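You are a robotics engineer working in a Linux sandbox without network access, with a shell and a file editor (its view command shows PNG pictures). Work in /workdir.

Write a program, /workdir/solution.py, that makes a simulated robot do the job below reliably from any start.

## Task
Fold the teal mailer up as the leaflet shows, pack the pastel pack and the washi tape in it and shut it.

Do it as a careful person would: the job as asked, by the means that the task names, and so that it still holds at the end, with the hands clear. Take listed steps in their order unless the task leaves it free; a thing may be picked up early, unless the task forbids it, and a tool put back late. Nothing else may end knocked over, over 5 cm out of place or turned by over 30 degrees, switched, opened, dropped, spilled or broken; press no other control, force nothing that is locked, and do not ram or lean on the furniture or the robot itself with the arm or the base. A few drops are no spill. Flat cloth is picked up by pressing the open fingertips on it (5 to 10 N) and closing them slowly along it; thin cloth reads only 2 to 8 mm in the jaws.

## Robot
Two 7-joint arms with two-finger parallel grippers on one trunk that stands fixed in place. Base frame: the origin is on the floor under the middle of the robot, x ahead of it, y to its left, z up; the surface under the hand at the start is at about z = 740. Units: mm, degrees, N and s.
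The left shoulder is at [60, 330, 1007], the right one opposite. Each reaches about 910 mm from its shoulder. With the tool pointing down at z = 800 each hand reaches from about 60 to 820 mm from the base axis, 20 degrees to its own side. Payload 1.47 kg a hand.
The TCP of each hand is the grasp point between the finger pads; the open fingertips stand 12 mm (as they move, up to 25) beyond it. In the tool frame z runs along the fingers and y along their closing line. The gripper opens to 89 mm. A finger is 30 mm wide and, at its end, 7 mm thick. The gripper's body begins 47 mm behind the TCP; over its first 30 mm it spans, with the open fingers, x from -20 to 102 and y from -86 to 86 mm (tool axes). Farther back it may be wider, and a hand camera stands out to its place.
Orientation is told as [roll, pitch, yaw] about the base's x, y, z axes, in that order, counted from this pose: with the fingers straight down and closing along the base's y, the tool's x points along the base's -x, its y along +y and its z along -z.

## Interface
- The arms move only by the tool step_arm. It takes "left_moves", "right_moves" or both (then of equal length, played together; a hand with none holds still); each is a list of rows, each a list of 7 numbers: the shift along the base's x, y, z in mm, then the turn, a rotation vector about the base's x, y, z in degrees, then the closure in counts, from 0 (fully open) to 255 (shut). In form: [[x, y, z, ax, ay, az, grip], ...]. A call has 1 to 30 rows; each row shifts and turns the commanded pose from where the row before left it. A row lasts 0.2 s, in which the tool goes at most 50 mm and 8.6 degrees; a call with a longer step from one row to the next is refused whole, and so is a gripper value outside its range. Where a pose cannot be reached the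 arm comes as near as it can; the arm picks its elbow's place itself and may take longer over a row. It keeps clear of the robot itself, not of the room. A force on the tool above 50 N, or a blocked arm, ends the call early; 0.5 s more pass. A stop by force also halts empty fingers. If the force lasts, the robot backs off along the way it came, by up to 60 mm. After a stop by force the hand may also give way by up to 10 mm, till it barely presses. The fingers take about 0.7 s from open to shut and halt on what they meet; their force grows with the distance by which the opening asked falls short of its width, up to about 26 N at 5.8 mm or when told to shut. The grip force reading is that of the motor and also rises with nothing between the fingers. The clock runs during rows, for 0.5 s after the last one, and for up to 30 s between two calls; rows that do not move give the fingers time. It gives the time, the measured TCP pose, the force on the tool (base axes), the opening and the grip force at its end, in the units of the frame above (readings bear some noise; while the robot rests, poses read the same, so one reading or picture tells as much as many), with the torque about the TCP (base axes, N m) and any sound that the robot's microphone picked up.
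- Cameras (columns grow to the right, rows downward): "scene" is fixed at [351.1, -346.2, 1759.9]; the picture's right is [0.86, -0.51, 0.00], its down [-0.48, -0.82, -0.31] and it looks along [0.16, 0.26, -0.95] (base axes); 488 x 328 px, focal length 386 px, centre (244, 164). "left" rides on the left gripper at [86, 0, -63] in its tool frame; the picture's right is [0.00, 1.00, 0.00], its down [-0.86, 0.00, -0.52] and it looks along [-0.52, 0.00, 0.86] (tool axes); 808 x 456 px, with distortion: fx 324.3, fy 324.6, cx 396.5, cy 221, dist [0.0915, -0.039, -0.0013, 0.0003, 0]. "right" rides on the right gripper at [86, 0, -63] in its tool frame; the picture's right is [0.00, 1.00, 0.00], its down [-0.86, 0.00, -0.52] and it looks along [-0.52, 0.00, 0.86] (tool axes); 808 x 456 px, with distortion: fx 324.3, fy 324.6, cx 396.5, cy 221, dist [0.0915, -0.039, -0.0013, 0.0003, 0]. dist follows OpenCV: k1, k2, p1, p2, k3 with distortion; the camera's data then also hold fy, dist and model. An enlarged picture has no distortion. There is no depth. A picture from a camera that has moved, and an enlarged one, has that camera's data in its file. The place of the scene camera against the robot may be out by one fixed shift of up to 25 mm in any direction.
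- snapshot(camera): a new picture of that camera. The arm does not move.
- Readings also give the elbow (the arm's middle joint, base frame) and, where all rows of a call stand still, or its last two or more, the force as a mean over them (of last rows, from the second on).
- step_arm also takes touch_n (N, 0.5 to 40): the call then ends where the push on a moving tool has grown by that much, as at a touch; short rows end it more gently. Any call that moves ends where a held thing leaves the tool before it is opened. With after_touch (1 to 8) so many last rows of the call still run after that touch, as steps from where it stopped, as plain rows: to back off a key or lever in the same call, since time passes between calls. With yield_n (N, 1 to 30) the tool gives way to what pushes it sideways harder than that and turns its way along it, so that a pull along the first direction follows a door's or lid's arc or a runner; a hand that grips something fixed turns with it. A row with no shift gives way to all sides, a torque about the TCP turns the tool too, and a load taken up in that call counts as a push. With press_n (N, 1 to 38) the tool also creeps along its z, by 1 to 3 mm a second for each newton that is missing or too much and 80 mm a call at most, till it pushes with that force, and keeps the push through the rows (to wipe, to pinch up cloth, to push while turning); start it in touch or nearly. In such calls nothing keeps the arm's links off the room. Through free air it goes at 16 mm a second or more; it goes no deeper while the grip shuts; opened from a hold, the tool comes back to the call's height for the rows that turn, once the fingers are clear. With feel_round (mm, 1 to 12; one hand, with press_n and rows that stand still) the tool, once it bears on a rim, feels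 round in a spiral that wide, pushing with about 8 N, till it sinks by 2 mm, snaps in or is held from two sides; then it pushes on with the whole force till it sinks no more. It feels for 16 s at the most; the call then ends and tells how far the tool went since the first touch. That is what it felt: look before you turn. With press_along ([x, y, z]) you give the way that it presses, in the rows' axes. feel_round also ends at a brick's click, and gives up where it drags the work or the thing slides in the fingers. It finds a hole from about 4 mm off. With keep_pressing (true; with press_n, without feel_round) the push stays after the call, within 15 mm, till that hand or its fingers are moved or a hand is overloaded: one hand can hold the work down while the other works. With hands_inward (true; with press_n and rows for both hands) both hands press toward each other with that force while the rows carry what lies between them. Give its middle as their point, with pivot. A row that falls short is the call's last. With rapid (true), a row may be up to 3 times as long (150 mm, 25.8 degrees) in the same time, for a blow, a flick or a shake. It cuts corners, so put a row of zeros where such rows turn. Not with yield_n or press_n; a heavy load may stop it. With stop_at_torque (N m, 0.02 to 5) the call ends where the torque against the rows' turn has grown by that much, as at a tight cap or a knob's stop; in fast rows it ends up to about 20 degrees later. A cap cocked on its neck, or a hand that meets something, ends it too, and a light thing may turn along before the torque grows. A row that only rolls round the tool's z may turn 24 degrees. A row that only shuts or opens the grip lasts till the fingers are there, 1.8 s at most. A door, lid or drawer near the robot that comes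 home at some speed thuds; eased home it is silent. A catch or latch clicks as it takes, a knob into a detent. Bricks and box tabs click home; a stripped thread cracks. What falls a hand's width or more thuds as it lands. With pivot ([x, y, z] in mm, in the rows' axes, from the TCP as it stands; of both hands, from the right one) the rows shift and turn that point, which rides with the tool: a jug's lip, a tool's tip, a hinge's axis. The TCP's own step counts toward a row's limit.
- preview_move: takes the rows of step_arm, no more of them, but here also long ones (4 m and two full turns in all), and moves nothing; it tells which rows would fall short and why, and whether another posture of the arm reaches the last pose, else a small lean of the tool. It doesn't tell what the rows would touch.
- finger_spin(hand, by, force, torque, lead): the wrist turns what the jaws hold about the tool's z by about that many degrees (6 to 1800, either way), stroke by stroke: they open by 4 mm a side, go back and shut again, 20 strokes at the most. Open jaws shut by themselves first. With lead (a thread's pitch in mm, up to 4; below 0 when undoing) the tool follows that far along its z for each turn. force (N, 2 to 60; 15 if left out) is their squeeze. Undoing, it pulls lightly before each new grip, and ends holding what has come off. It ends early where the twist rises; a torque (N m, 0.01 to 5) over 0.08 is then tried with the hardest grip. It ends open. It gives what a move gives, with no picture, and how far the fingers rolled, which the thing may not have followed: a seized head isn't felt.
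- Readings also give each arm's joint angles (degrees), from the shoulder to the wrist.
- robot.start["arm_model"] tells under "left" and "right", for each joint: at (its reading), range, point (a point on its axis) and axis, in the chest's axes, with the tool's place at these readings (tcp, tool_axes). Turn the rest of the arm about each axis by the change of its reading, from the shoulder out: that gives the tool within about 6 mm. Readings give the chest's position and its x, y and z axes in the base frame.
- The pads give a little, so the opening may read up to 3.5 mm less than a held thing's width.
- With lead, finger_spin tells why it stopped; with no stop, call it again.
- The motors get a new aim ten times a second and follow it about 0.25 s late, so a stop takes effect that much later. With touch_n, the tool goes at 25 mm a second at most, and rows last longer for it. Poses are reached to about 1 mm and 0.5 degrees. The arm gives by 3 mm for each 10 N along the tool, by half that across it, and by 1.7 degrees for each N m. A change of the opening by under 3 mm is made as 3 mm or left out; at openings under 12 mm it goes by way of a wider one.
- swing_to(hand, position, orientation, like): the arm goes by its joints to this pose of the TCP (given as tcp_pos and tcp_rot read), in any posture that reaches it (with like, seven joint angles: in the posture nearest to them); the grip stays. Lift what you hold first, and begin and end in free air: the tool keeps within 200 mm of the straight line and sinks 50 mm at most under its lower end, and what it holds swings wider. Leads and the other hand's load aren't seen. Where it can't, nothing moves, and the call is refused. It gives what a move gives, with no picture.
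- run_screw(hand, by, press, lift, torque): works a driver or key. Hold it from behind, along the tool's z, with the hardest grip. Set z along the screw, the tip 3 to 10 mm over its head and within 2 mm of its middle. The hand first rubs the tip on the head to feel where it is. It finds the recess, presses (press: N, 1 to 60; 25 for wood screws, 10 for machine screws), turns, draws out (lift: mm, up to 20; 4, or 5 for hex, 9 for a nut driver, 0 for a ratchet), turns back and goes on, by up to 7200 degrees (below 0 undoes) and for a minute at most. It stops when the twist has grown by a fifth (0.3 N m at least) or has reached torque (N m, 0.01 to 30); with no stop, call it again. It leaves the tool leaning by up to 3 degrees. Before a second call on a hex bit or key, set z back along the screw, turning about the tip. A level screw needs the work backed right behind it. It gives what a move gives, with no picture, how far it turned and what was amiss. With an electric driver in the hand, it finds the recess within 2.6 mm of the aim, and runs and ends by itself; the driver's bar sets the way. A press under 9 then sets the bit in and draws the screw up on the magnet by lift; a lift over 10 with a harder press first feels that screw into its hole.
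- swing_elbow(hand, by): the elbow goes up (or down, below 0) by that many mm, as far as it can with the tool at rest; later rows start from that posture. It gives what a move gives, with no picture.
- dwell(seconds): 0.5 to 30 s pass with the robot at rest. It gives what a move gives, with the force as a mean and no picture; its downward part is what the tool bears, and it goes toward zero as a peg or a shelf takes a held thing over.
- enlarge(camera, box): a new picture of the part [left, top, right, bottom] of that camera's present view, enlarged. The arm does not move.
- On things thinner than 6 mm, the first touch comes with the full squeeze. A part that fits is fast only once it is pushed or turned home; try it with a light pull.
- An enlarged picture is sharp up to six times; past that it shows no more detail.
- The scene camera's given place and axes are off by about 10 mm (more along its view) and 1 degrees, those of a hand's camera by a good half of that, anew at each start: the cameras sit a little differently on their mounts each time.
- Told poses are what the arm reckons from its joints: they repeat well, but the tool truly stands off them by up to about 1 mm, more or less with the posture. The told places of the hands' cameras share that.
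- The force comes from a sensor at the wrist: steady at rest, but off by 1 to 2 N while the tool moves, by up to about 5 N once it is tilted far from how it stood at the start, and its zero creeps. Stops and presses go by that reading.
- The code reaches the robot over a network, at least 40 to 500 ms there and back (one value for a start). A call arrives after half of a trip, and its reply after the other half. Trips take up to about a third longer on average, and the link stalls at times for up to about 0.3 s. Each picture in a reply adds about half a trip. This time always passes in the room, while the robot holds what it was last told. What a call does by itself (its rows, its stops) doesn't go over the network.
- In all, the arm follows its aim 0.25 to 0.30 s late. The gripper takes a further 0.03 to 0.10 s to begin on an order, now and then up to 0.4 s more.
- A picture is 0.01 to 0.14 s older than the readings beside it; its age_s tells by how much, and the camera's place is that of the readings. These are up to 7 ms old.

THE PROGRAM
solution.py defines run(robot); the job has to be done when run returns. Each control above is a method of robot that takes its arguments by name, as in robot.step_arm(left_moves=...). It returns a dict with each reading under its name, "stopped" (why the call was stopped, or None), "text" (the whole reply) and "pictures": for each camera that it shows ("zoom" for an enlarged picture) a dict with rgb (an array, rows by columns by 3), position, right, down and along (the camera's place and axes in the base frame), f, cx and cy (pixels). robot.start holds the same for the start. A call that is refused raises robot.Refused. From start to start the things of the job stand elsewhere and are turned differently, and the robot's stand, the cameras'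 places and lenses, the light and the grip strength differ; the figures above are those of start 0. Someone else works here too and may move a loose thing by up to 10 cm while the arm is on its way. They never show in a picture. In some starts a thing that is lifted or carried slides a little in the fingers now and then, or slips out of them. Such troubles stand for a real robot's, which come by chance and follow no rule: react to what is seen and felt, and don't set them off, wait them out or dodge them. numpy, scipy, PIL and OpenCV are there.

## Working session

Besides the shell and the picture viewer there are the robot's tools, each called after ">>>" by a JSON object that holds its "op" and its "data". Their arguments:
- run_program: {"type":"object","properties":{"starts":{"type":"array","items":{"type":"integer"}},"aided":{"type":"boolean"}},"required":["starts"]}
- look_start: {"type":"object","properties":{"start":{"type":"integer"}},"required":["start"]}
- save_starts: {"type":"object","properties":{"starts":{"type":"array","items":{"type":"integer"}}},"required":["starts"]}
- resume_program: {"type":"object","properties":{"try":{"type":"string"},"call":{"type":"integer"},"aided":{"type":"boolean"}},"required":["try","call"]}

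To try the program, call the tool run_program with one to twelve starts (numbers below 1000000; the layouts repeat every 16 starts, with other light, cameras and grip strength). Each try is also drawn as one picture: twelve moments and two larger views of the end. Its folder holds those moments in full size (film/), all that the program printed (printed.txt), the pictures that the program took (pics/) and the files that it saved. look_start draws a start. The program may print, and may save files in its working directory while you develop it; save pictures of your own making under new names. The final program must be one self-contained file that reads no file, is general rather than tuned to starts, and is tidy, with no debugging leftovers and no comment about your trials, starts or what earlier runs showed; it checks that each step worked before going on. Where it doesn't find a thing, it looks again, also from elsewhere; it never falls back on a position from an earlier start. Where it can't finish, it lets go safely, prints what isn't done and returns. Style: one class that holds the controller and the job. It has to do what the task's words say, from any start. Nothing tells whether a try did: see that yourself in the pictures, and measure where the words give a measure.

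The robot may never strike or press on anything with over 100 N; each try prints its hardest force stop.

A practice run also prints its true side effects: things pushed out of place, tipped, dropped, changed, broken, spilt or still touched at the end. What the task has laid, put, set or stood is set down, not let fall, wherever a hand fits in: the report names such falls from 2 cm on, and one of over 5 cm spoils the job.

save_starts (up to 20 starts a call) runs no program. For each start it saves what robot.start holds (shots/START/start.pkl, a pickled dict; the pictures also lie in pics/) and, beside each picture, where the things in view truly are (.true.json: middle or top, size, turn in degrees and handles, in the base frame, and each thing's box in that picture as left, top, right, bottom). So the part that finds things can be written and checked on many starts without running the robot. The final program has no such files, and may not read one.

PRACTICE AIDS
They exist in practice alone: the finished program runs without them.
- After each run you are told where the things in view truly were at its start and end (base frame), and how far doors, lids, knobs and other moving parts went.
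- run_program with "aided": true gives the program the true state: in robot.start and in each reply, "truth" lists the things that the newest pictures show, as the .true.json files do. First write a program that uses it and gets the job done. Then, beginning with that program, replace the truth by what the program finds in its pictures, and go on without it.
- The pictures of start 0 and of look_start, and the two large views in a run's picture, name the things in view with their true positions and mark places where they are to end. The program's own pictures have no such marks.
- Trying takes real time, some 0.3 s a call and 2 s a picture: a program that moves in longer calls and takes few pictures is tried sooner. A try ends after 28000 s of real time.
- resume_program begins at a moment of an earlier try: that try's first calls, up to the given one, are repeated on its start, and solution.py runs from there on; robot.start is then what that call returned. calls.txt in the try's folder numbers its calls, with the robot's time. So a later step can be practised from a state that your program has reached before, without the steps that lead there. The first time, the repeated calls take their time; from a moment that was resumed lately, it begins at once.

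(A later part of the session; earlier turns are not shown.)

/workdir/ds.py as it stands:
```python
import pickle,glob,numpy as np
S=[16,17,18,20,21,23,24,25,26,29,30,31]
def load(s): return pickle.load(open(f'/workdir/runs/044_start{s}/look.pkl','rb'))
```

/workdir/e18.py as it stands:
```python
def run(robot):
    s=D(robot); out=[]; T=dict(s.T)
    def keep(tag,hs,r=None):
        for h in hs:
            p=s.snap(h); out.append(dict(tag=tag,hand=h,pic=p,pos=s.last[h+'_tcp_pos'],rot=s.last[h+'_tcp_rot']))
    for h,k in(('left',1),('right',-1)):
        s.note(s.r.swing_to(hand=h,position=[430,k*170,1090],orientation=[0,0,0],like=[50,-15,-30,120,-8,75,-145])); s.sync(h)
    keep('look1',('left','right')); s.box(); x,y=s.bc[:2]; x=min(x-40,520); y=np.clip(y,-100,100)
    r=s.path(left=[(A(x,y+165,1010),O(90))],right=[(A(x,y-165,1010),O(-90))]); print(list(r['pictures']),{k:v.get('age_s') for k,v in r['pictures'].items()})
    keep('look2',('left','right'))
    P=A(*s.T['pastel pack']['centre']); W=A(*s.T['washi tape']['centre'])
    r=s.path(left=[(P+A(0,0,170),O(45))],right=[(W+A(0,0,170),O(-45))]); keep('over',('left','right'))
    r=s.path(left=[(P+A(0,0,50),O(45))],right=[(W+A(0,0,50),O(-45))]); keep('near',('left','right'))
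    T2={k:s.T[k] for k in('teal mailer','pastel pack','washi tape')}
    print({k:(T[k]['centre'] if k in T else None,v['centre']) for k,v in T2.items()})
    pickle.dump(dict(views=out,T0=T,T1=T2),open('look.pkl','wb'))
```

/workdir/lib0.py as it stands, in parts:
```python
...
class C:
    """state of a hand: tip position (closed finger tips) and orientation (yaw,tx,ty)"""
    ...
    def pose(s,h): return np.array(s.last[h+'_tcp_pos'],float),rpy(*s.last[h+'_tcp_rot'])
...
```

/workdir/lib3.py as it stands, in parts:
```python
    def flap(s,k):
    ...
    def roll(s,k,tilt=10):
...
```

View /workdir/pics/a.png

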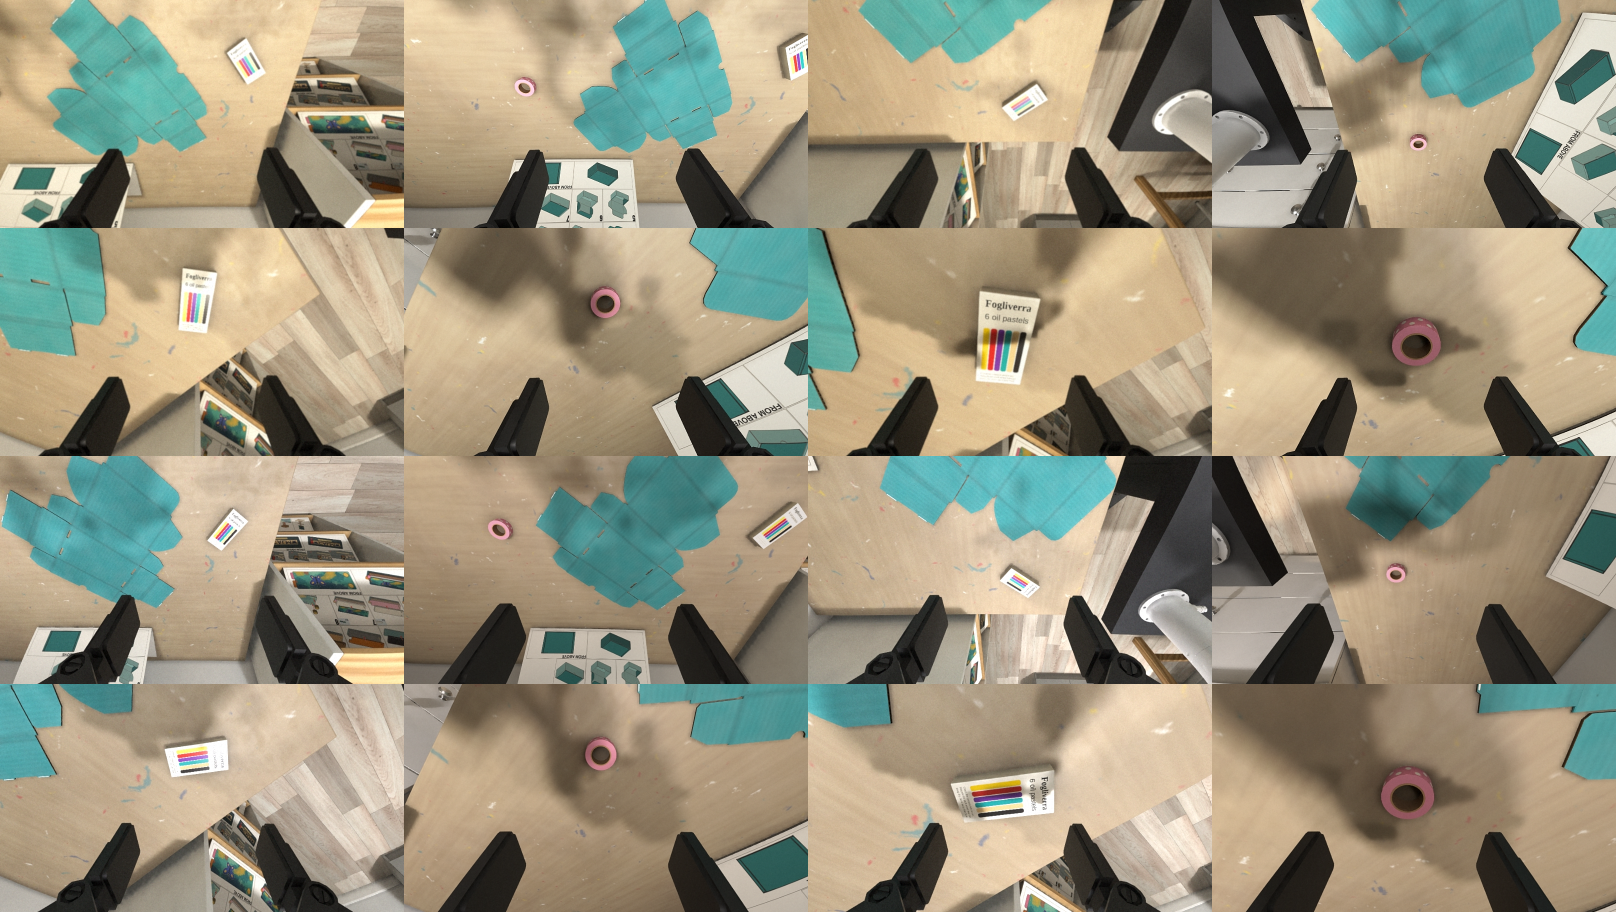

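View /workdir/pics/b.png

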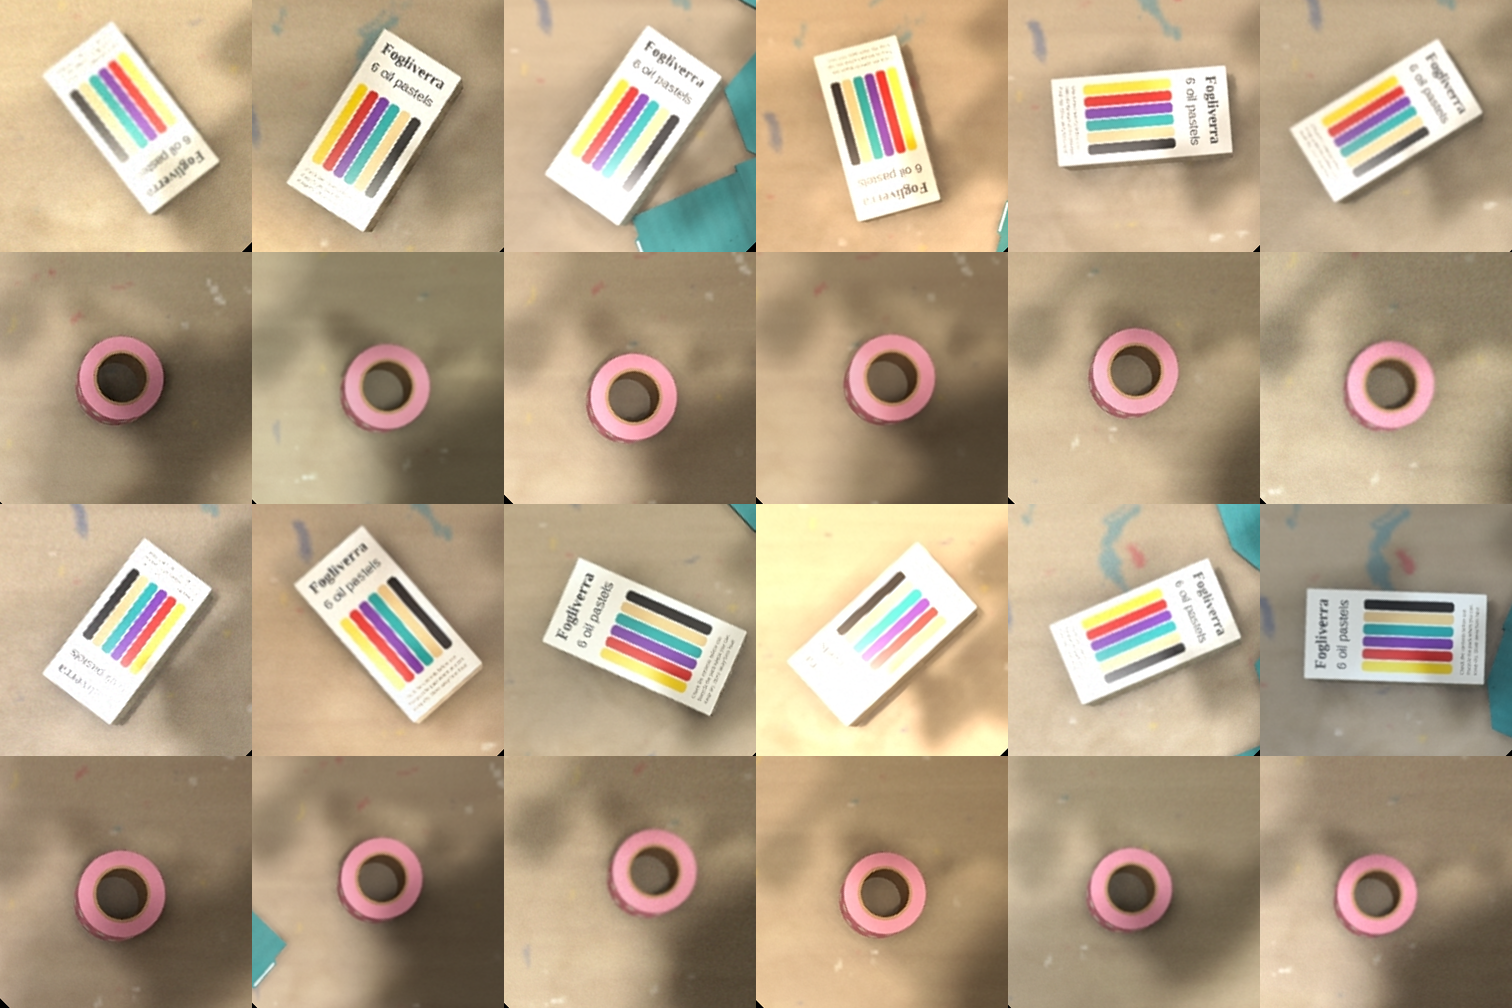

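```bash
cd /workdir && mkdir -p src && cat > src/00_head.py <<'EOF'
"""Fold the teal mailer, pack the pastel pack and the washi tape in it and shut it.

Units are mm, degrees, N and s. The mailer's frame has its origin under the middle of its base,
u along the front wall, v toward the lid and z up from the table. A side is k = -1 (left) or +1 (right).
"""
import cv2
import numpy as np
from scipy.optimize import least_squares, minimize
from scipy.spatial.transform import Rotation

TABLE = 740.0
CARD = 2.5
HAND = {-1: "left", 1: "right"}
OPEN = 88.8                     # widest opening of the jaws
TIP = 25.0                      # from the TCP to the shut fingertips
SQUARE = -90.0                  # the mailer's heading with its front wall toward the robot
WORK_X, WORK_Y = 480.0, -43.0   # where the mailer is folded
ITEM_TOP = 18.0                 # height of the pack and of the tape

# Right half of the flat blank's outline, from the front edge round to the end of the tuck flap.
OUTLINE = [(0, -125), (95.5, -125), (128, -121), (153.5, -107), (153.5, -64.5), (168.5, -63.5), (168.5, -59.5),
           (230.5, -56.5), (230.5, 56.5), (168.5, 59.5), (168.5, 63.5), (153.5, 64.5), (153.5, 107), (128, 121),
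           (88, 125), (142, 180), (142, 220), (88, 238), (83, 245), (83, 280), (60, 303.5), (0, 303.5)]

# The pack's top face: six stripes on white, as (offset across, colour).
STRIPES = [(-17.5, (245, 215, 50)), (-10.5, (220, 50, 50)), (-3.5, (140, 70, 180)),
           (3.5, (50, 180, 175)), (10.5, (245, 220, 170)), (17.5, (45, 45, 45))]


def vec(*values):
    return np.array(values, float)


def sind(angle):
    return np.sin(np.radians(angle))


def cosd(angle):
    return np.cos(np.radians(angle))


def wrap(angle, period=360):
    return (angle + period / 2) % period - period / 2


def about_z(angle):
    return Rotation.from_euler("z", angle, degrees=True).as_matrix()


def placed(pose, points):
    """Base-frame places of points that are given in the frame of a thing at pose (x, y, heading)."""
    return np.asarray(points, float) @ about_z(pose[2]).T + vec(pose[0], pose[1], TABLE)


def project(view, points, mount=None):
    """Pixels of base-frame points in a view; mount corrects the camera's told place and axes."""
    mount = view["mount"] if mount is None else mount
    local = (np.asarray(points) - view["position"]) @ view["axes"] - mount[:3]
    local = local @ Rotation.from_rotvec(mount[3:], degrees=True).as_matrix()
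    depth = np.maximum(local[..., 2], 1e-3)
    x, y = local[..., 0] / depth, local[..., 1] / depth
    k1, k2, p1, p2, k3 = view["dist"]
    r2 = np.minimum(x * x + y * y, 2.4)
    gain = 1 + r2 * (k1 + r2 * (k2 + r2 * k3))
    x, y = x * gain + 2 * p1 * x * y + p2 * (r2 + 2 * x * x), y * gain + p1 * (r2 + 2 * y * y) + 2 * p2 * x * y
    return np.clip(np.stack([view["f"] * x + view["cx"], view["fy"] * y + view["cy"]], -1), -9999, 9999)


def sample(image, pixels, outside=0):
    """Values of an image at a grid of pixels."""
    pixels = pixels.astype(np.float32)
    return cv2.remap(image, pixels[..., 0], pixels[..., 1], cv2.INTER_LINEAR, borderValue=(outside,) * 3)


def tealness(rgb):
    """From -1 (surely not the mailer's colour) to 1 (surely the mailer's colour)."""
    r, g, b = cv2.split(cv2.GaussianBlur(rgb.astype(np.float32), (0, 0), 0.7))
    return np.clip((((g + b) / 2 - r) / (r + g + b + 30) - 0.04) / 0.10, -1, 1)


def blank_outline():
    half = np.array(OUTLINE, float)
    return np.vstack([half, half[-2:0:-1] * (-1, 1)])


def edge_points(polygon, z, spacing=9.0):
    """Points along an anticlockwise polygon at height z, away from its corners, and their outward normals."""
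    points, normals = [], []
    for a, b in zip(polygon, np.roll(polygon, -1, axis=0)):
        length = np.linalg.norm(b - a)
        along = (b - a) / length
        for s in np.linspace(7, length - 7, int(length / spacing)) if length > 20 else ():
            points.append((*(a + s * along), z))
            normals.append((along[1], -along[0], 0))
    return np.array(points), np.array(normals)
EOF
cat > vt.py <<'EOF'
exec(open('/workdir/src/00_head.py').read())
import ds,time
from PIL import Image
np.set_printoptions(precision=1,suppress=True,linewidth=200)
def mkview(p,mount):
    return dict(p,position=np.array(p['position'],float),axes=np.array([p['right'],p['down'],p['along']],float).T,mount=mount,teal=tealness(p['rgb']))
def top(view,img,centre,half,step,z,heading=0,outside=0):
    s=[np.arange(-h,h+step/2,step) for h in half]
    g=np.stack([*np.meshgrid(*s),np.full((len(s[1]),len(s[0])),z)],-1)
    return sample(img,project(view,placed((*centre,heading),g)),outside)
def coarse(views):
    step=6.; c=(560,0); half=(660,780)
    m=sum(top(v,v['teal'],c,half,step,CARD) for v in views); best=(-1e9,)
    n=56
    for a in np.arange(-180,180,5.):
        t=np.zeros((2*n+1,2*n+1),np.float32); cv2.fillPoly(t,[np.round((blank_outline()@about_z(a)[:2,:2].T/step+n)*16).astype(np.int32)],1,shift=4)
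        r=cv2.matchTemplate(m,t,cv2.TM_CCORR); _,sc,_,(i,j)=cv2.minMaxLoc(r)
        if sc>best[0]: best=(sc,vec(c[0]-half[0]+(i+n)*step,c[1]-half[1]+(j+n)*step,a))
    return best[1],best[0]*step**2
def edges(view,pose,P,N,reach):
    s=np.arange(-reach-4,reach+4.01,.5); px=project(view,placed(pose,P[:,None]+s[None,:,None]*N[:,None]))
    t=sample(view['teal'],px,np.nan); w=8
    c=np.cumsum(np.pad(t,((0,0),(1,0))),1); inside=(c[:,w:-w]-c[:,:-2*w])/w; outside=(c[:,2*w:]-c[:,w:-w])/w
    st=np.nan_to_num(inside-outside,nan=-9); i=st.argmax(1); r=np.arange(len(P))
    ok=(st[r,i]>.9)&(i>0)&(i<st.shape[1]-1)&~np.isnan(t).any(1)
    return ok,(px[r,i+w-1]+px[r,i+w])/2
def resid(view,pose,P,N,q,mount=None):
    a=project(view,placed(pose,P),mount); b=project(view,placed(pose,P+np.cross((0,0,1),N)),mount)-a
    return (b[:,0]*(q-a)[:,1]-b[:,1]*(q-a)[:,0])/np.linalg.norm(b,axis=1)
def calibrate(views,pose):
    P,N=edge_points(blank_outline(),CARD); x=np.r_[pose,np.zeros(12),0]; sl={'left':slice(3,9),'right':slice(9,15)}
    for reach in(26,14,7,4):
        F=[]
        for v in views:
            v['mount']=x[sl[v['hand']]]; ok,q=edges(v,x[:3],P,N,reach); F.append((v,P[ok],N[ok],q[ok]))
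        def f(x): return np.concatenate([resid(v,x[:3],p+x[15]*n,n,q,x[sl[v['hand']]]) for v,p,n,q in F]+[x[3:15]/np.tile([5,5,5,.6,.6,.6],2)*2,x[15:]])
        r=least_squares(f,x,loss='cauchy',f_scale=max(reach/4,1),x_scale='jac'); x=r.x
    for v in views: v['mount']=x[sl[v['hand']]]
    return x,np.median(np.abs(r.fun)),[len(f[1]) for f in F]
if __name__=='__main__':
    acc=[];M={}
    for s in ds.S:
        d=ds.load(s); V=[dict(mkview(v['pic'],np.zeros(6)),hand=v['hand']) for v in d['views']]
        t0=time.time(); p,sc=coarse(V[:2]); t1=time.time(); x,e,n=calibrate(V[:4],p); T=d['T1']['teal mailer']; tr=vec(*T['centre'][:2],T['yaw'])
        v=d['views'][0]; R=Rotation.from_euler('xyz',v['rot'],degrees=True).as_matrix()@np.diag([-1,1,-1])
        print(s,'coarse',p-tr,int(sc),'fine',x[:3]-tr,x[3:9],x[9:15],x[15:],round(e,2),n,round(t1-t0,1),round(time.time()-t1,1),'cam',R.T@(V[0]['position']-v['pos']),V[0]['f'])
        M[s]={'left':x[3:9],'right':x[9:15]}
        for v in V[:2]: acc.append(top(v,v['teal'],placed(x[:3],(0,90,0))[:2],(250,230),.5,CARD,x[2],np.nan))
    import pickle; pickle.dump(M,open('mounts.pkl','wb'))
    m=np.nanmedian(acc,0); m=(m+m[:,::-1])/2; im=cv2.cvtColor(np.uint8(np.nan_to_num(m)*127+128),cv2.COLOR_GRAY2RGB)
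    cv2.polylines(im,[np.int32(((blank_outline()-(0,90))+(250,230))*2*16)],True,(255,0,0),1,shift=4)
    Image.fromarray(im[::-1,480:]).save('pics/a.png')
    cs,_=cv2.findContours(np.uint8(m>0),cv2.RETR_EXTERNAL,cv2.CHAIN_APPROX_NONE); c=cv2.approxPolyDP(max(cs,key=len),1.6,True)[:,0]/2-(250,140)
    print([tuple(map(float,p)) for p in c if p[0]>=0])
EOF
python vt.py 2>&1 | grep -v Warn
```

```text
16 coarse [-3. -3.  1.] 229667 fine [ 0.6 -0.5 -0. ] [ 4.1 -0.6 -6.2 -0.2  0.   0.5] [-6.6 -1.9 -3.6 -0.9  0.8  0.5] [-0.4] 0.22 [136, 145, 43, 73] 0.1 0.2 cam [ 85.    0.  -61.8] 324.3
17 coarse [ 0. -5.  0.] 243120 fine [-0.6  0.6  0.4] [-3.3 -0.9  4.9  0.2  0.3 -0.3] [ 6.4 -0.3 -1.9 -0.1  0.2  0.3] [-0.8] 0.27 [146, 139, 43, 73] 0.1 0.2 cam [ 87.1  -0.4 -61.5] 324.3
18 coarse [-5. -6.  0.] 243479 fine [ 0.6 -0.2  0.3] [ 0.6 -0.3  1.9 -0.2 -0.1  0.4] [ 6.8  2.7  6.3 -0.2  0.2  0.2] [-0.4] 0.22 [132, 115, 67, 48] 0.1 0.2 cam [ 85.5   0.2 -62.1] 324.3
20 coarse [2. 1. 1.] 209160 fine [-0.3  1.6 -0.4] [ -0.3   1.  -15.4  -0.1  -0.1  -0.5] [ 7.7 -4.9  0.3  0.  -0.4 -0.2] [-1.4] 0.33 [133, 146, 59, 71] 0.1 0.3 cam [ 86.2  -1.1 -61.9] 324.3
21 coarse [ 4. -1.  1.] 237162 fine [1.4 0.4 0.2] [ 6.5  1.8 -7.9  0.1  0.3 -0.4] [ 0.4 -0.9 -0.7  0.3 -0.1 -0.3] [-0.6] 0.25 [129, 131, 59, 69] 0.1 0.3 cam [ 87.2   0.4 -61.5] 324.3
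23 coarse [ 0. -5.  1.] 240052 fine [-0.8  1.7  0.6] [  3.3  -0.9 -10.7  -0.1   0.2  -0.7] [ 5.2  1.   1.7  0.1 -0.  -0.1] [-0.5] 0.26 [141, 130, 71, 36] 0.1 0.2 cam [ 87.    0.7 -62. ] 324.3
24 coarse [-9. -4.  0.] 230543 fine [ 1.  -0.7  0.4] [  1.2   4.5 -14.9  -0.   -0.2  -0.1] [ 4.2  4.1  8.  -0.4 -0.2 -0.2] [-0.3] 0.22 [127, 133, 66, 46] 0.1 0.4 cam [ 85.6   0.9 -62.1] 324.3
25 coarse [-2. -6.  2.] 232563 fine [ 0.2 -0.6  0.2] [ 5.4 -0.1  4.3 -0.3  0.2 -0.1] [  2.5   7.  -14.4   1.1  -0.7   0.4] [-0.4] 0.25 [138, 139, 70, 45] 0.1 0.3 cam [ 85.3   0.  -61.3] 324.3
26 coarse [ 1. -7. -2.] 230647 fine [-0.6  0.5  0.3] [ 2.8  4.1 10.  -0.2  0.1  0.3] [  4.1 -10.3 -14.1   0.2   0.4  -0.4] [-0.6] 0.22 [151, 132, 71, 48] 0.1 0.3 cam [ 87.2   0.2 -61.8] 324.3
29 coarse [-15.  -2.   3.] 194632 fine [0.4 0.6 0.1] [-0.6  1.7 -5.3 -0.1  0.1 -0.4] [ 3.6  2.1 -9.2 -0.8  0.3  0.5] [-0.7] 0.27 [148, 128, 64, 38] 0.1 0.3 cam [ 85.6   0.9 -62.2] 324.3
30 coarse [-10.  -2.   0.] 212320 fine [-0.8  1.1 -0.4] [ 1.5  3.4 -8.6 -0.6  0.4  0.5] [ 4.   3.3 -9.9 -0.5 -0.3  0.2] [-0.9] 0.28 [142, 135, 70, 49] 0.1 0.3 cam [ 86.3  -0.5 -62.2] 324.3
31 coarse [-4. -5. -2.] 222521 fine [-0.5  0.7 -0.1] [ 2.8  5.   3.5 -0.   0.1 -0.1] [  0.3  10.7 -15.8  -0.2   0.1  -0. ] [-0.3] 0.23 [137, 134, 41, 71] 0.1 0.2 cam [ 86.5   0.8 -62.1] 324.3
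[(61.5, 302.0), (68.0, 300.5), (77.5, 293.5), (81.5, 285.5), (82.5, 249.0), (87.5, 243.0), (88.0, 240.0), (95.0, 235.5), (139.5, 219.5), (141.0, 216.0), (141.0, 180.0), (139.0, 174.5), (128.5, 157.5), (118.5, 145.0), (106.0, 134.0), (95.5, 129.0), (93.5, 126.5), (99.0, 122.5), (128.5, 120.0), (151.5, 107.0), (152.5, 105.0), (152.5, 70.5), (150.5, 67.0), (151.5, 63.5), (160.5, 62.5), (165.5, 58.5), (226.0, 56.0), (229.0, 54.0), (229.5, 46.0), (231.0, 43.0), (231.0, 22.5), (229.5, 19.0), (229.5, -18.0), (231.0, -21.5), (231.0, -42.5), (229.5, -46.0), (229.0, -54.0), (223.5, -56.0), (165.5, -58.5), (160.0, -62.5), (151.0, -63.5), (150.0, -65.5), (152.5, -70.5), (152.0, -105.5), (142.0, -112.5), (125.0, -120.5), (98.5, -122.0), (89.0, -124.5), (12.5, -124.0), (5.0, -115.0)]
```

View /workdir/pics/a.png

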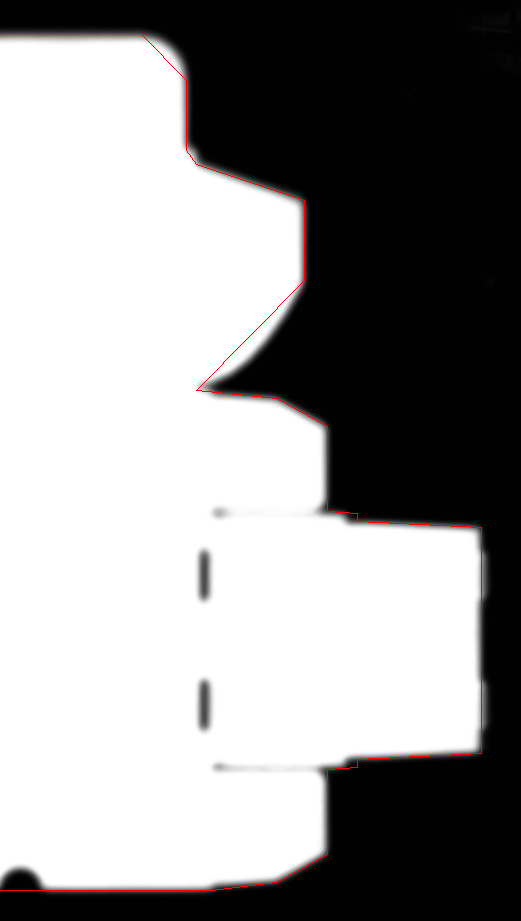

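```bash
cd /workdir && python - <<'EOF'
s=open('src/00_head.py').read()
a=s.index('OUTLINE = ['); b=s.index('\n\n# The pack')
s=s[:a]+'''OUTLINE = [(0, -125), (95.5, -125), (128, -121), (153.5, -107), (153.5, -64.5), (166, -59.5), (230.5, -56.5),
           (230.5, 56.5), (166, 59.5), (153.5, 64.5), (153.5, 107), (128, 121), (90, 125), (106, 133),
           (119, 144), (129, 157), (142, 178), (142, 220), (88, 238.5), (83, 248), (83, 284), (78, 294),
           (68, 301.5), (60, 303.5), (0, 303.5)]'''+s[b:]
open('src/00_head.py','w').write(s)
EOF
python vt.py 2>&1 | grep coarse | cut -c1-70; cat > vt2.py <<'EOF'
from vt import *
import pickle
M=pickle.load(open('mounts.pkl','rb')); acc=[];acc2=[]
for s in ds.S:
    d=ds.load(s); V=[dict(mkview(v['pic'],M[s][v['hand']]),hand=v['hand']) for v in d['views']]
    T=d['T1']['pastel pack']; acc.append(top(V[6],V[6]['rgb'],T['centre'][:2],(35,60),.25,18,T['yaw']))
    T=d['T1']['washi tape']; acc2.append(top(V[7],V[7]['rgb'],T['centre'][:2],(35,60),.25,18,0))
m=np.median(acc,0).astype(np.uint8); m2=np.median(acc2,0).astype(np.uint8)
Image.fromarray(np.hstack([m,m2,acc[0],acc[6],acc[9]])[::-1]).save('pics/a.png')
print([(x,*map(int,m[200,int((x+35)*4)])) for x in np.arange(-26,27,1.).tolist()])
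print([(y,*map(int,m[int((y+60)*4),126])) for y in [-52,-50,-48,-42,-38,-36,-34,-32,-30,14,16,18,20,22,48,50,52]])
print([(x,*map(int,m2[240,int((x+35)*4)])) for x in range(10,28)])
EOF
python vt2.py
```

```text
16 coarse [-3. -3.  1.] 229325 fine [ 0.6 -0.5 -0. ] [ 3.8 -1.1 -6.3 -
17 coarse [ 0. -5.  0.] 243392 fine [-0.6  0.8  0.4] [-2.6 -1.1  5.3  
18 coarse [-5.  0.  0.] 244178 fine [ 0.6 -0.2  0.2] [ 0.3 -0.6  2.  -
20 coarse [2. 1. 1.] 209272 fine [-0.3  1.7 -0.4] [ -0.4   1.1 -15.6  
21 coarse [ 4. -1.  1.] 237501 fine [1.3 0.4 0.2] [ 6.9  1.7 -7.7  0.1
23 coarse [ 0. -5.  1.] 241248 fine [-0.8  1.9  0.6] [  3.4  -0.9 -10.
24 coarse [-9. -4.  0.] 231588 fine [ 0.9 -0.7  0.3] [  1.2   4.5 -14.
25 coarse [-2. -6.  2.] 232722 fine [ 0.2 -0.7  0.1] [ 5.3 -0.5  4.5 -
26 coarse [  7. -13.   3.] 230215 fine [-0.7  0.5  0.3] [ 2.8  4.2  9.
29 coarse [-15.  -2.   3.] 194848 fine [0.3 0.6 0. ] [-0.1  1.6 -5.2 -
30 coarse [-10.  -2.   0.] 212770 fine [-0.6  1.  -0.4] [ 1.2  3.4 -8.
31 coarse [-4. -5. -2.] 221318 fine [-0.6  0.8 -0.1] [ 2.8  4.9  3.5 -
[(-26.0, 143, 133, 105), (-25.0, 178, 161, 135), (-24.0, 213, 202, 189), (-23.0, 233, 223, 201), (-22.0, 236, 223, 199), (-21.0, 240, 224, 182), (-20.0, 238, 206, 99), (-19.0, 238, 190, 37), (-18.0, 233, 190, 16), (-17.0, 228, 187, 13), (-16.0, 226, 186, 18), (-15.0, 224, 184, 56), (-14.0, 235, 183, 118), (-13.0, 203, 100, 71), (-12.0, 187, 49, 40), (-11.0, 191, 41, 33), (-10.0, 190, 41, 34), (-9.0, 188, 42, 33), (-8.0, 180, 72, 63), (-7.0, 223, 149, 160), (-6.0, 136, 83, 138), (-5.0, 110, 57, 128), (-4.0, 100, 51, 128), (-3.0, 107, 53, 132), (-2.0, 106, 55, 131), (-1.0, 127, 94, 142), (0.0, 157, 155, 168), (1.0, 69, 136, 144), (2.0, 40, 144, 133), (3.0, 33, 140, 134), (4.0, 33, 137, 131), (5.0, 44, 132, 121), (6.0, 82, 157, 136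), (7.0, 142, 180, 156), (8.0, 179, 160, 107), (9.0, 197, 158, 102), (10.0, 194, 155, 99), (11.0, 188, 153, 99), (12.0, 185, 151, 103), (13.0, 185, 164, 139), (14.0, 158, 146, 125), (15.0, 38, 33, 31), (16.0, 34, 32, 31), (17.0, 33, 32, 31), (18.0, 32, 30, 29), (19.0, 58, 52, 44), (20.0, 139, 132, 118), (21.0, 208, 197, 176), (22.0, 216, 211, 201), (23.0, 224, 220, 208), (24.0, 223, 210, 190), (25.0, 184, 172, 155), (26.0, 122, 113, 95)]
[(-52, 179, 157, 131), (-50, 234, 219, 203), (-48, 248, 238, 218), (-42, 234, 222, 204), (-38, 219, 209, 188), (-36, 213, 205, 185), (-34, 204, 202, 200), (-32, 155, 119, 151), (-30, 101, 52, 134), (14, 96, 49, 125), (16, 100, 53, 126), (18, 152, 126, 149), (20, 214, 199, 185), (22, 223, 220, 193), (48, 237, 232, 211), (50, 193, 183, 167), (52, 154, 129, 99)]
[(10, 42, 30, 19), (11, 42, 29, 18), (12, 41, 30, 18), (13, 41, 29, 18), (14, 42, 30, 17), (15, 57, 39, 23), (16, 100, 73, 56), (17, 119, 80, 74), (18, 137, 85, 89), (19, 139, 87, 91), (20, 143, 85, 93), (21, 142, 85, 93), (22, 135, 85, 92), (23, 135, 84, 91), (24, 128, 83, 86), (25, 125, 93, 82), (26, 120, 97, 80), (27, 120, 101, 80)]
```

View /workdir/pics/a.png

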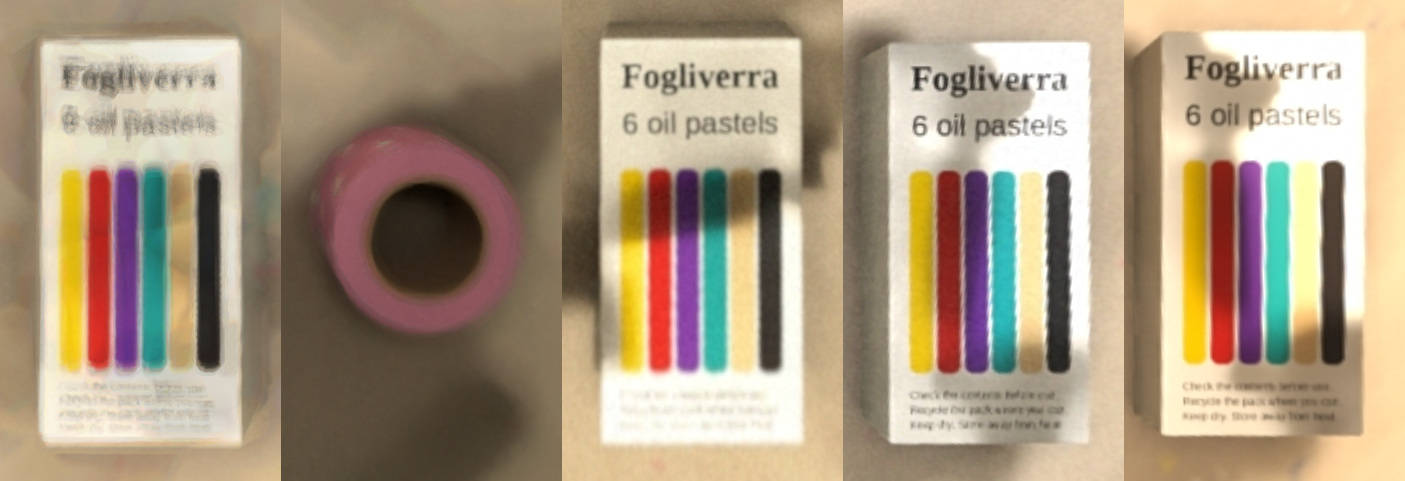

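```bash
cd /workdir && python - <<'EOF'
s=open('src/00_head.py').read()
a=s.index('STRIPES = ['); b=s.index('\n\n\ndef vec')
s=s[:a]+'''STRIPES = [(-17.3, (245, 205, 30)), (-10.4, (210, 45, 40)), (-3.5, (120, 60, 150)),
           (3.5, (40, 160, 150)), (10.4, (220, 180, 120)), (17.3, (40, 38, 36))]'''+s[b:]
open('src/00_head.py','w').write(s)
EOF
cat > vt2.py <<'EOF'
from vt import *
import pickle
def hues(rgb):
    r,g,b=cv2.split(rgb.astype(np.float32)); t=r+g+b+60
    return cv2.merge([(r-g)/t,(b-g)/t,.15*np.log(t/600)])
def pinkness(rgb):
    r,g,b=cv2.split(rgb.astype(np.float32)); return np.clip((r+b-2*g)/(r+g+b+30),0.0,.12)
def pattern(item):
    if item=='pack':
        y,x=np.mgrid[-48:49,-24:25]; t=np.full((*x.shape,3),(245,240,225),np.uint8)
        for o,c in STRIPES: t[(abs(x-o)<3)&(abs(y+7)<25.5)]=c
        return hues(cv2.GaussianBlur(t,(0,0),1))
    y,x=np.mgrid[-32:33,-32:33]; return cv2.GaussianBlur(np.float32(abs(np.hypot(x,y)-19.5)<4.5),(0,0),1)
def find(view,item,centre,radius,z=18):
    img=(hues if item=='pack' else pinkness)(view['rgb']); T=pattern(item); half=(T.shape[1]//2,T.shape[0]//2)
    n=int(radius/2); m=top(view,img,centre,(2*n,2*n),2,z); C=[]
    for a in(range(0,360,10) if item=='pack' else (0,)):
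        w=cv2.warpAffine(m,cv2.getRotationMatrix2D((n,n),a,1),m.shape[1::-1])
        w+=np.random.default_rng(0).normal(0,.004,w.shape).astype(np.float32)
        _,sc,_,ij=cv2.minMaxLoc(cv2.matchTemplate(w,T[::2,::2],cv2.TM_CCOEFF_NORMED))
        C.append((sc,*placed((*centre,a),(*(2*(np.array(ij)-n)+half),0))[:2],a))
    def cost(p): return -cv2.matchTemplate(top(view,img,p[:2],half,1,z,p[2]),T,cv2.TM_CCOEFF_NORMED)[0,0]
    p=np.array(max(C)[1:]); r=minimize(cost,p,method='Nelder-Mead',options=dict(initial_simplex=p+np.vstack([np.zeros(3),2*np.eye(3)]),xatol=.2,fatol=1e-3))
    return r.x,-r.fun
if __name__=='__main__':
  M=pickle.load(open('mounts.pkl','rb'))
  for s in ds.S:
    d=ds.load(s); V=[dict(mkview(v['pic'],M[s][v['hand']]),hand=v['hand']) for v in d['views']]; o=[]; t0=time.time()
    for item,name,k in(('pack','pastel pack',0),('tape','washi tape',1)):
        T=d['T1'][name]; tr=vec(*T['centre'][:2],T['yaw'])
        for i in(0,2,4,6):
            p,sc=find(V[i+k],item,(560,(1-2*k)*200),420); e=p-tr; o.append(f"{sc:.2f}/{np.hypot(*e[:2]):.0f}"+(f"/{wrap(e[2]):.0f}" if k==0 else ''))
        fs=0
        for v in V[:4]:
            v=dict(v,rgb=v['rgb'].copy()); c=project(v,placed(tr,[(x,y,z) for x in(-35,35) for y in((-60,60) if k==0 else (-35,35)) for z in(0,20)]))
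            cv2.fillConvexPoly(v['rgb'],cv2.convexHull(np.int32(c)),(200,170,130)); fs=max(fs,find(v,item,(560,0),600)[1])
        o.append(f'false {fs:.2f} |')
    print(s,*o,round(time.time()-t0))
EOF
python vt2.py
```

```text
16 0.94/2/0 0.91/3/0 0.94/1/0 0.96/0/0 false 0.46 | 0.67/8 0.64/2 0.93/1 0.85/0 false 0.37 | 15
17 0.96/1/-0 0.95/2/-0 0.95/1/-0 0.95/2/-0 false 0.45 | 0.79/2 0.76/3 0.95/1 0.88/1 false 0.38 | 15
18 0.96/1/-0 0.96/2/-0 0.94/1/-0 0.96/1/-0 false 0.45 | 0.85/3 0.71/2 0.94/2 0.89/2 false 0.39 | 14
20 0.94/3/1 0.95/3/0 0.96/2/0 0.96/1/0 false 0.46 | 0.79/3 0.74/5 0.93/3 0.85/3 false 0.37 | 15
21 0.96/1/0 0.96/1/0 0.97/1/0 0.96/1/0 false 0.43 | 0.86/2 0.80/3 0.93/2 0.86/3 false 0.36 | 15
23 0.95/2/0 0.96/3/0 0.97/1/0 0.96/2/-0 false 0.47 | 0.89/0 0.81/1 0.94/1 0.86/2 false 0.37 | 15
24 0.96/1/0 0.95/1/-0 0.96/1/0 0.95/2/-0 false 0.45 | 0.78/1 0.78/1 0.93/1 0.86/2 false 0.38 | 14
25 0.95/2/-0 0.94/2/-0 0.95/1/-1 0.97/1/-1 false 0.47 | 0.84/1 0.84/0 0.93/1 0.87/2 false 0.40 | 15
26 0.98/1/-0 0.95/1/-0 0.96/0/-0 0.96/1/-0 false 0.46 | 0.83/0 0.75/1 0.92/1 0.84/2 false 0.37 | 15
29 0.92/2/-0 0.88/3/-0 0.83/0/-0 0.94/1/-0 false 0.47 | 0.86/0 0.78/1 0.93/0 0.86/1 false 0.33 | 15
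30 0.94/1/1 0.95/0/1 0.96/0/1 0.95/0/0 false 0.46 | 0.62/6 0.67/6 0.94/2 0.89/2 false 0.39 | 14
31 0.96/2/0 0.75/2/0 0.97/2/0 0.96/2/0 false 0.45 | 0.85/0 0.76/1 0.93/1 0.87/0 false 0.39 | 14
```

```bash
cd /workdir && grep -h "#" runs/*/printed.txt | sed 's/[0-9.]\+/N/g' | sort | uniq -c | sort -rn | cut -c1-330 | head -24; grep -h "!" runs/*/printed.txt | sed 's/[0-9.]\+/N/g' | sort | uniq -c; cat e13.py e14.py e15.py | cut -c1-260; python - <<'EOF'
import pickle
d=pickle.load(open('/workdir/shots/6/start.pkl','rb')); print(list(d))
EOF
```

```text
      9   # ['stops so far: N, the hardest at N N']
      4   # ['stops so far: N, the hardest at N N', 'stopped in row N (right hand): the force on the tool passed its limit at N N (the readings are from after the stop); the commanded pose is now the measured one']
      4   # ['stopped in row N (left hand): the held thing left the tool; the commanded pose is now the measured one']
      3   # ['left hand out of reach, approached as far as the arm can: row N (row N: joint N, N at its end (N is at the shoulder); short by N mm and N degrees)']
      2   # ['stopped in row N (right hand): the force on the tool change']
      2   # ['stopped in row N (left hand): the force on the tool changed ']
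      2   # ["stopped in row N (right hand): the force on the tool changed by as much as was asked; the commanded pose now lies on the row's line, as far along as the tool got"]
      1   # ['stops so far: N, the hardest at N N', 'stopped in row N (left hand): the force on the tool passed its limit at N N (the readings are from after the stop); the commanded pose is now the measured one']
      1   # ['stopped in row N (right hand): the force on the tool changed']
      1   # ['right hand out of reach, approached as far as the arm can: row N (row N: the arm is stretched; short by N mm and N degrees)']
      1   # ['heard: click, click']
      1   # ["stopped in row N (left hand): the force on the tool changed by as much as was asked; the commanded pose now lies on the row's line, as far along as the tool got"]
      1   # ["right hand out of reach, approached as far as the arm can: row N (row N: the arm would meet the robot's body; short by N mm and N degrees)"]
      2   ! heard: click, click N
def run(robot):
    c=D(robot); c.setbox(447,40); c.snap('scene')
    c.front(480); c.front2(); c.back(); c.snap('scene'); c.ear(1,1); c.ear(1,-1); c.snap('scene'); c.snap('left')
def run(robot):
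    c=D(robot); c.setbox(447,40); c.snap('scene')
    c.front(480); c.snap('scene'); c.ear(-1,1); c.ear(-1,-1); c.grab(-1,lu=8); c.drop(1); c.snap('scene'); c.ear(1,-1); c.ear(1,1); c.snap('scene')
def run(robot):
    c=D(robot); c.setbox(480,41); c.snap('scene')
    c.flap(1); c.mv('left',[(-65,-61.5,2.5,270,-8,-15)]); c.drop(-1,lv=-15); c.earpress(-1); c.roll(1); c.seat(1)
    c.mv('left',[(-97,0,100),(-200,0,150)]); c.ang('released')
    c.swing('right',c.B(190,-40,170),90,105)
    c.grab(1,u=55,lv=0,lu=8); c.flap(-1); c.roll(-1); c.seat(-1); c.snap('scene')
['stopped', 'text', 'time_s', 'left_tcp_pos', 'left_tcp_rot', 'left_wrist_force', 'left_moment', 'left_grip_width', 'left_gripper_force', 'left_joint angles', 'left_elbow', 'right_tcp_pos', 'right_tcp_rot', 'right_wrist_force', 'right_moment', 'right_grip_width', 'right_gripper_force', 'right_joint angles', 'right_elbow', 'chest position', 'chest axes', 'pictures', 'arm_model']
```

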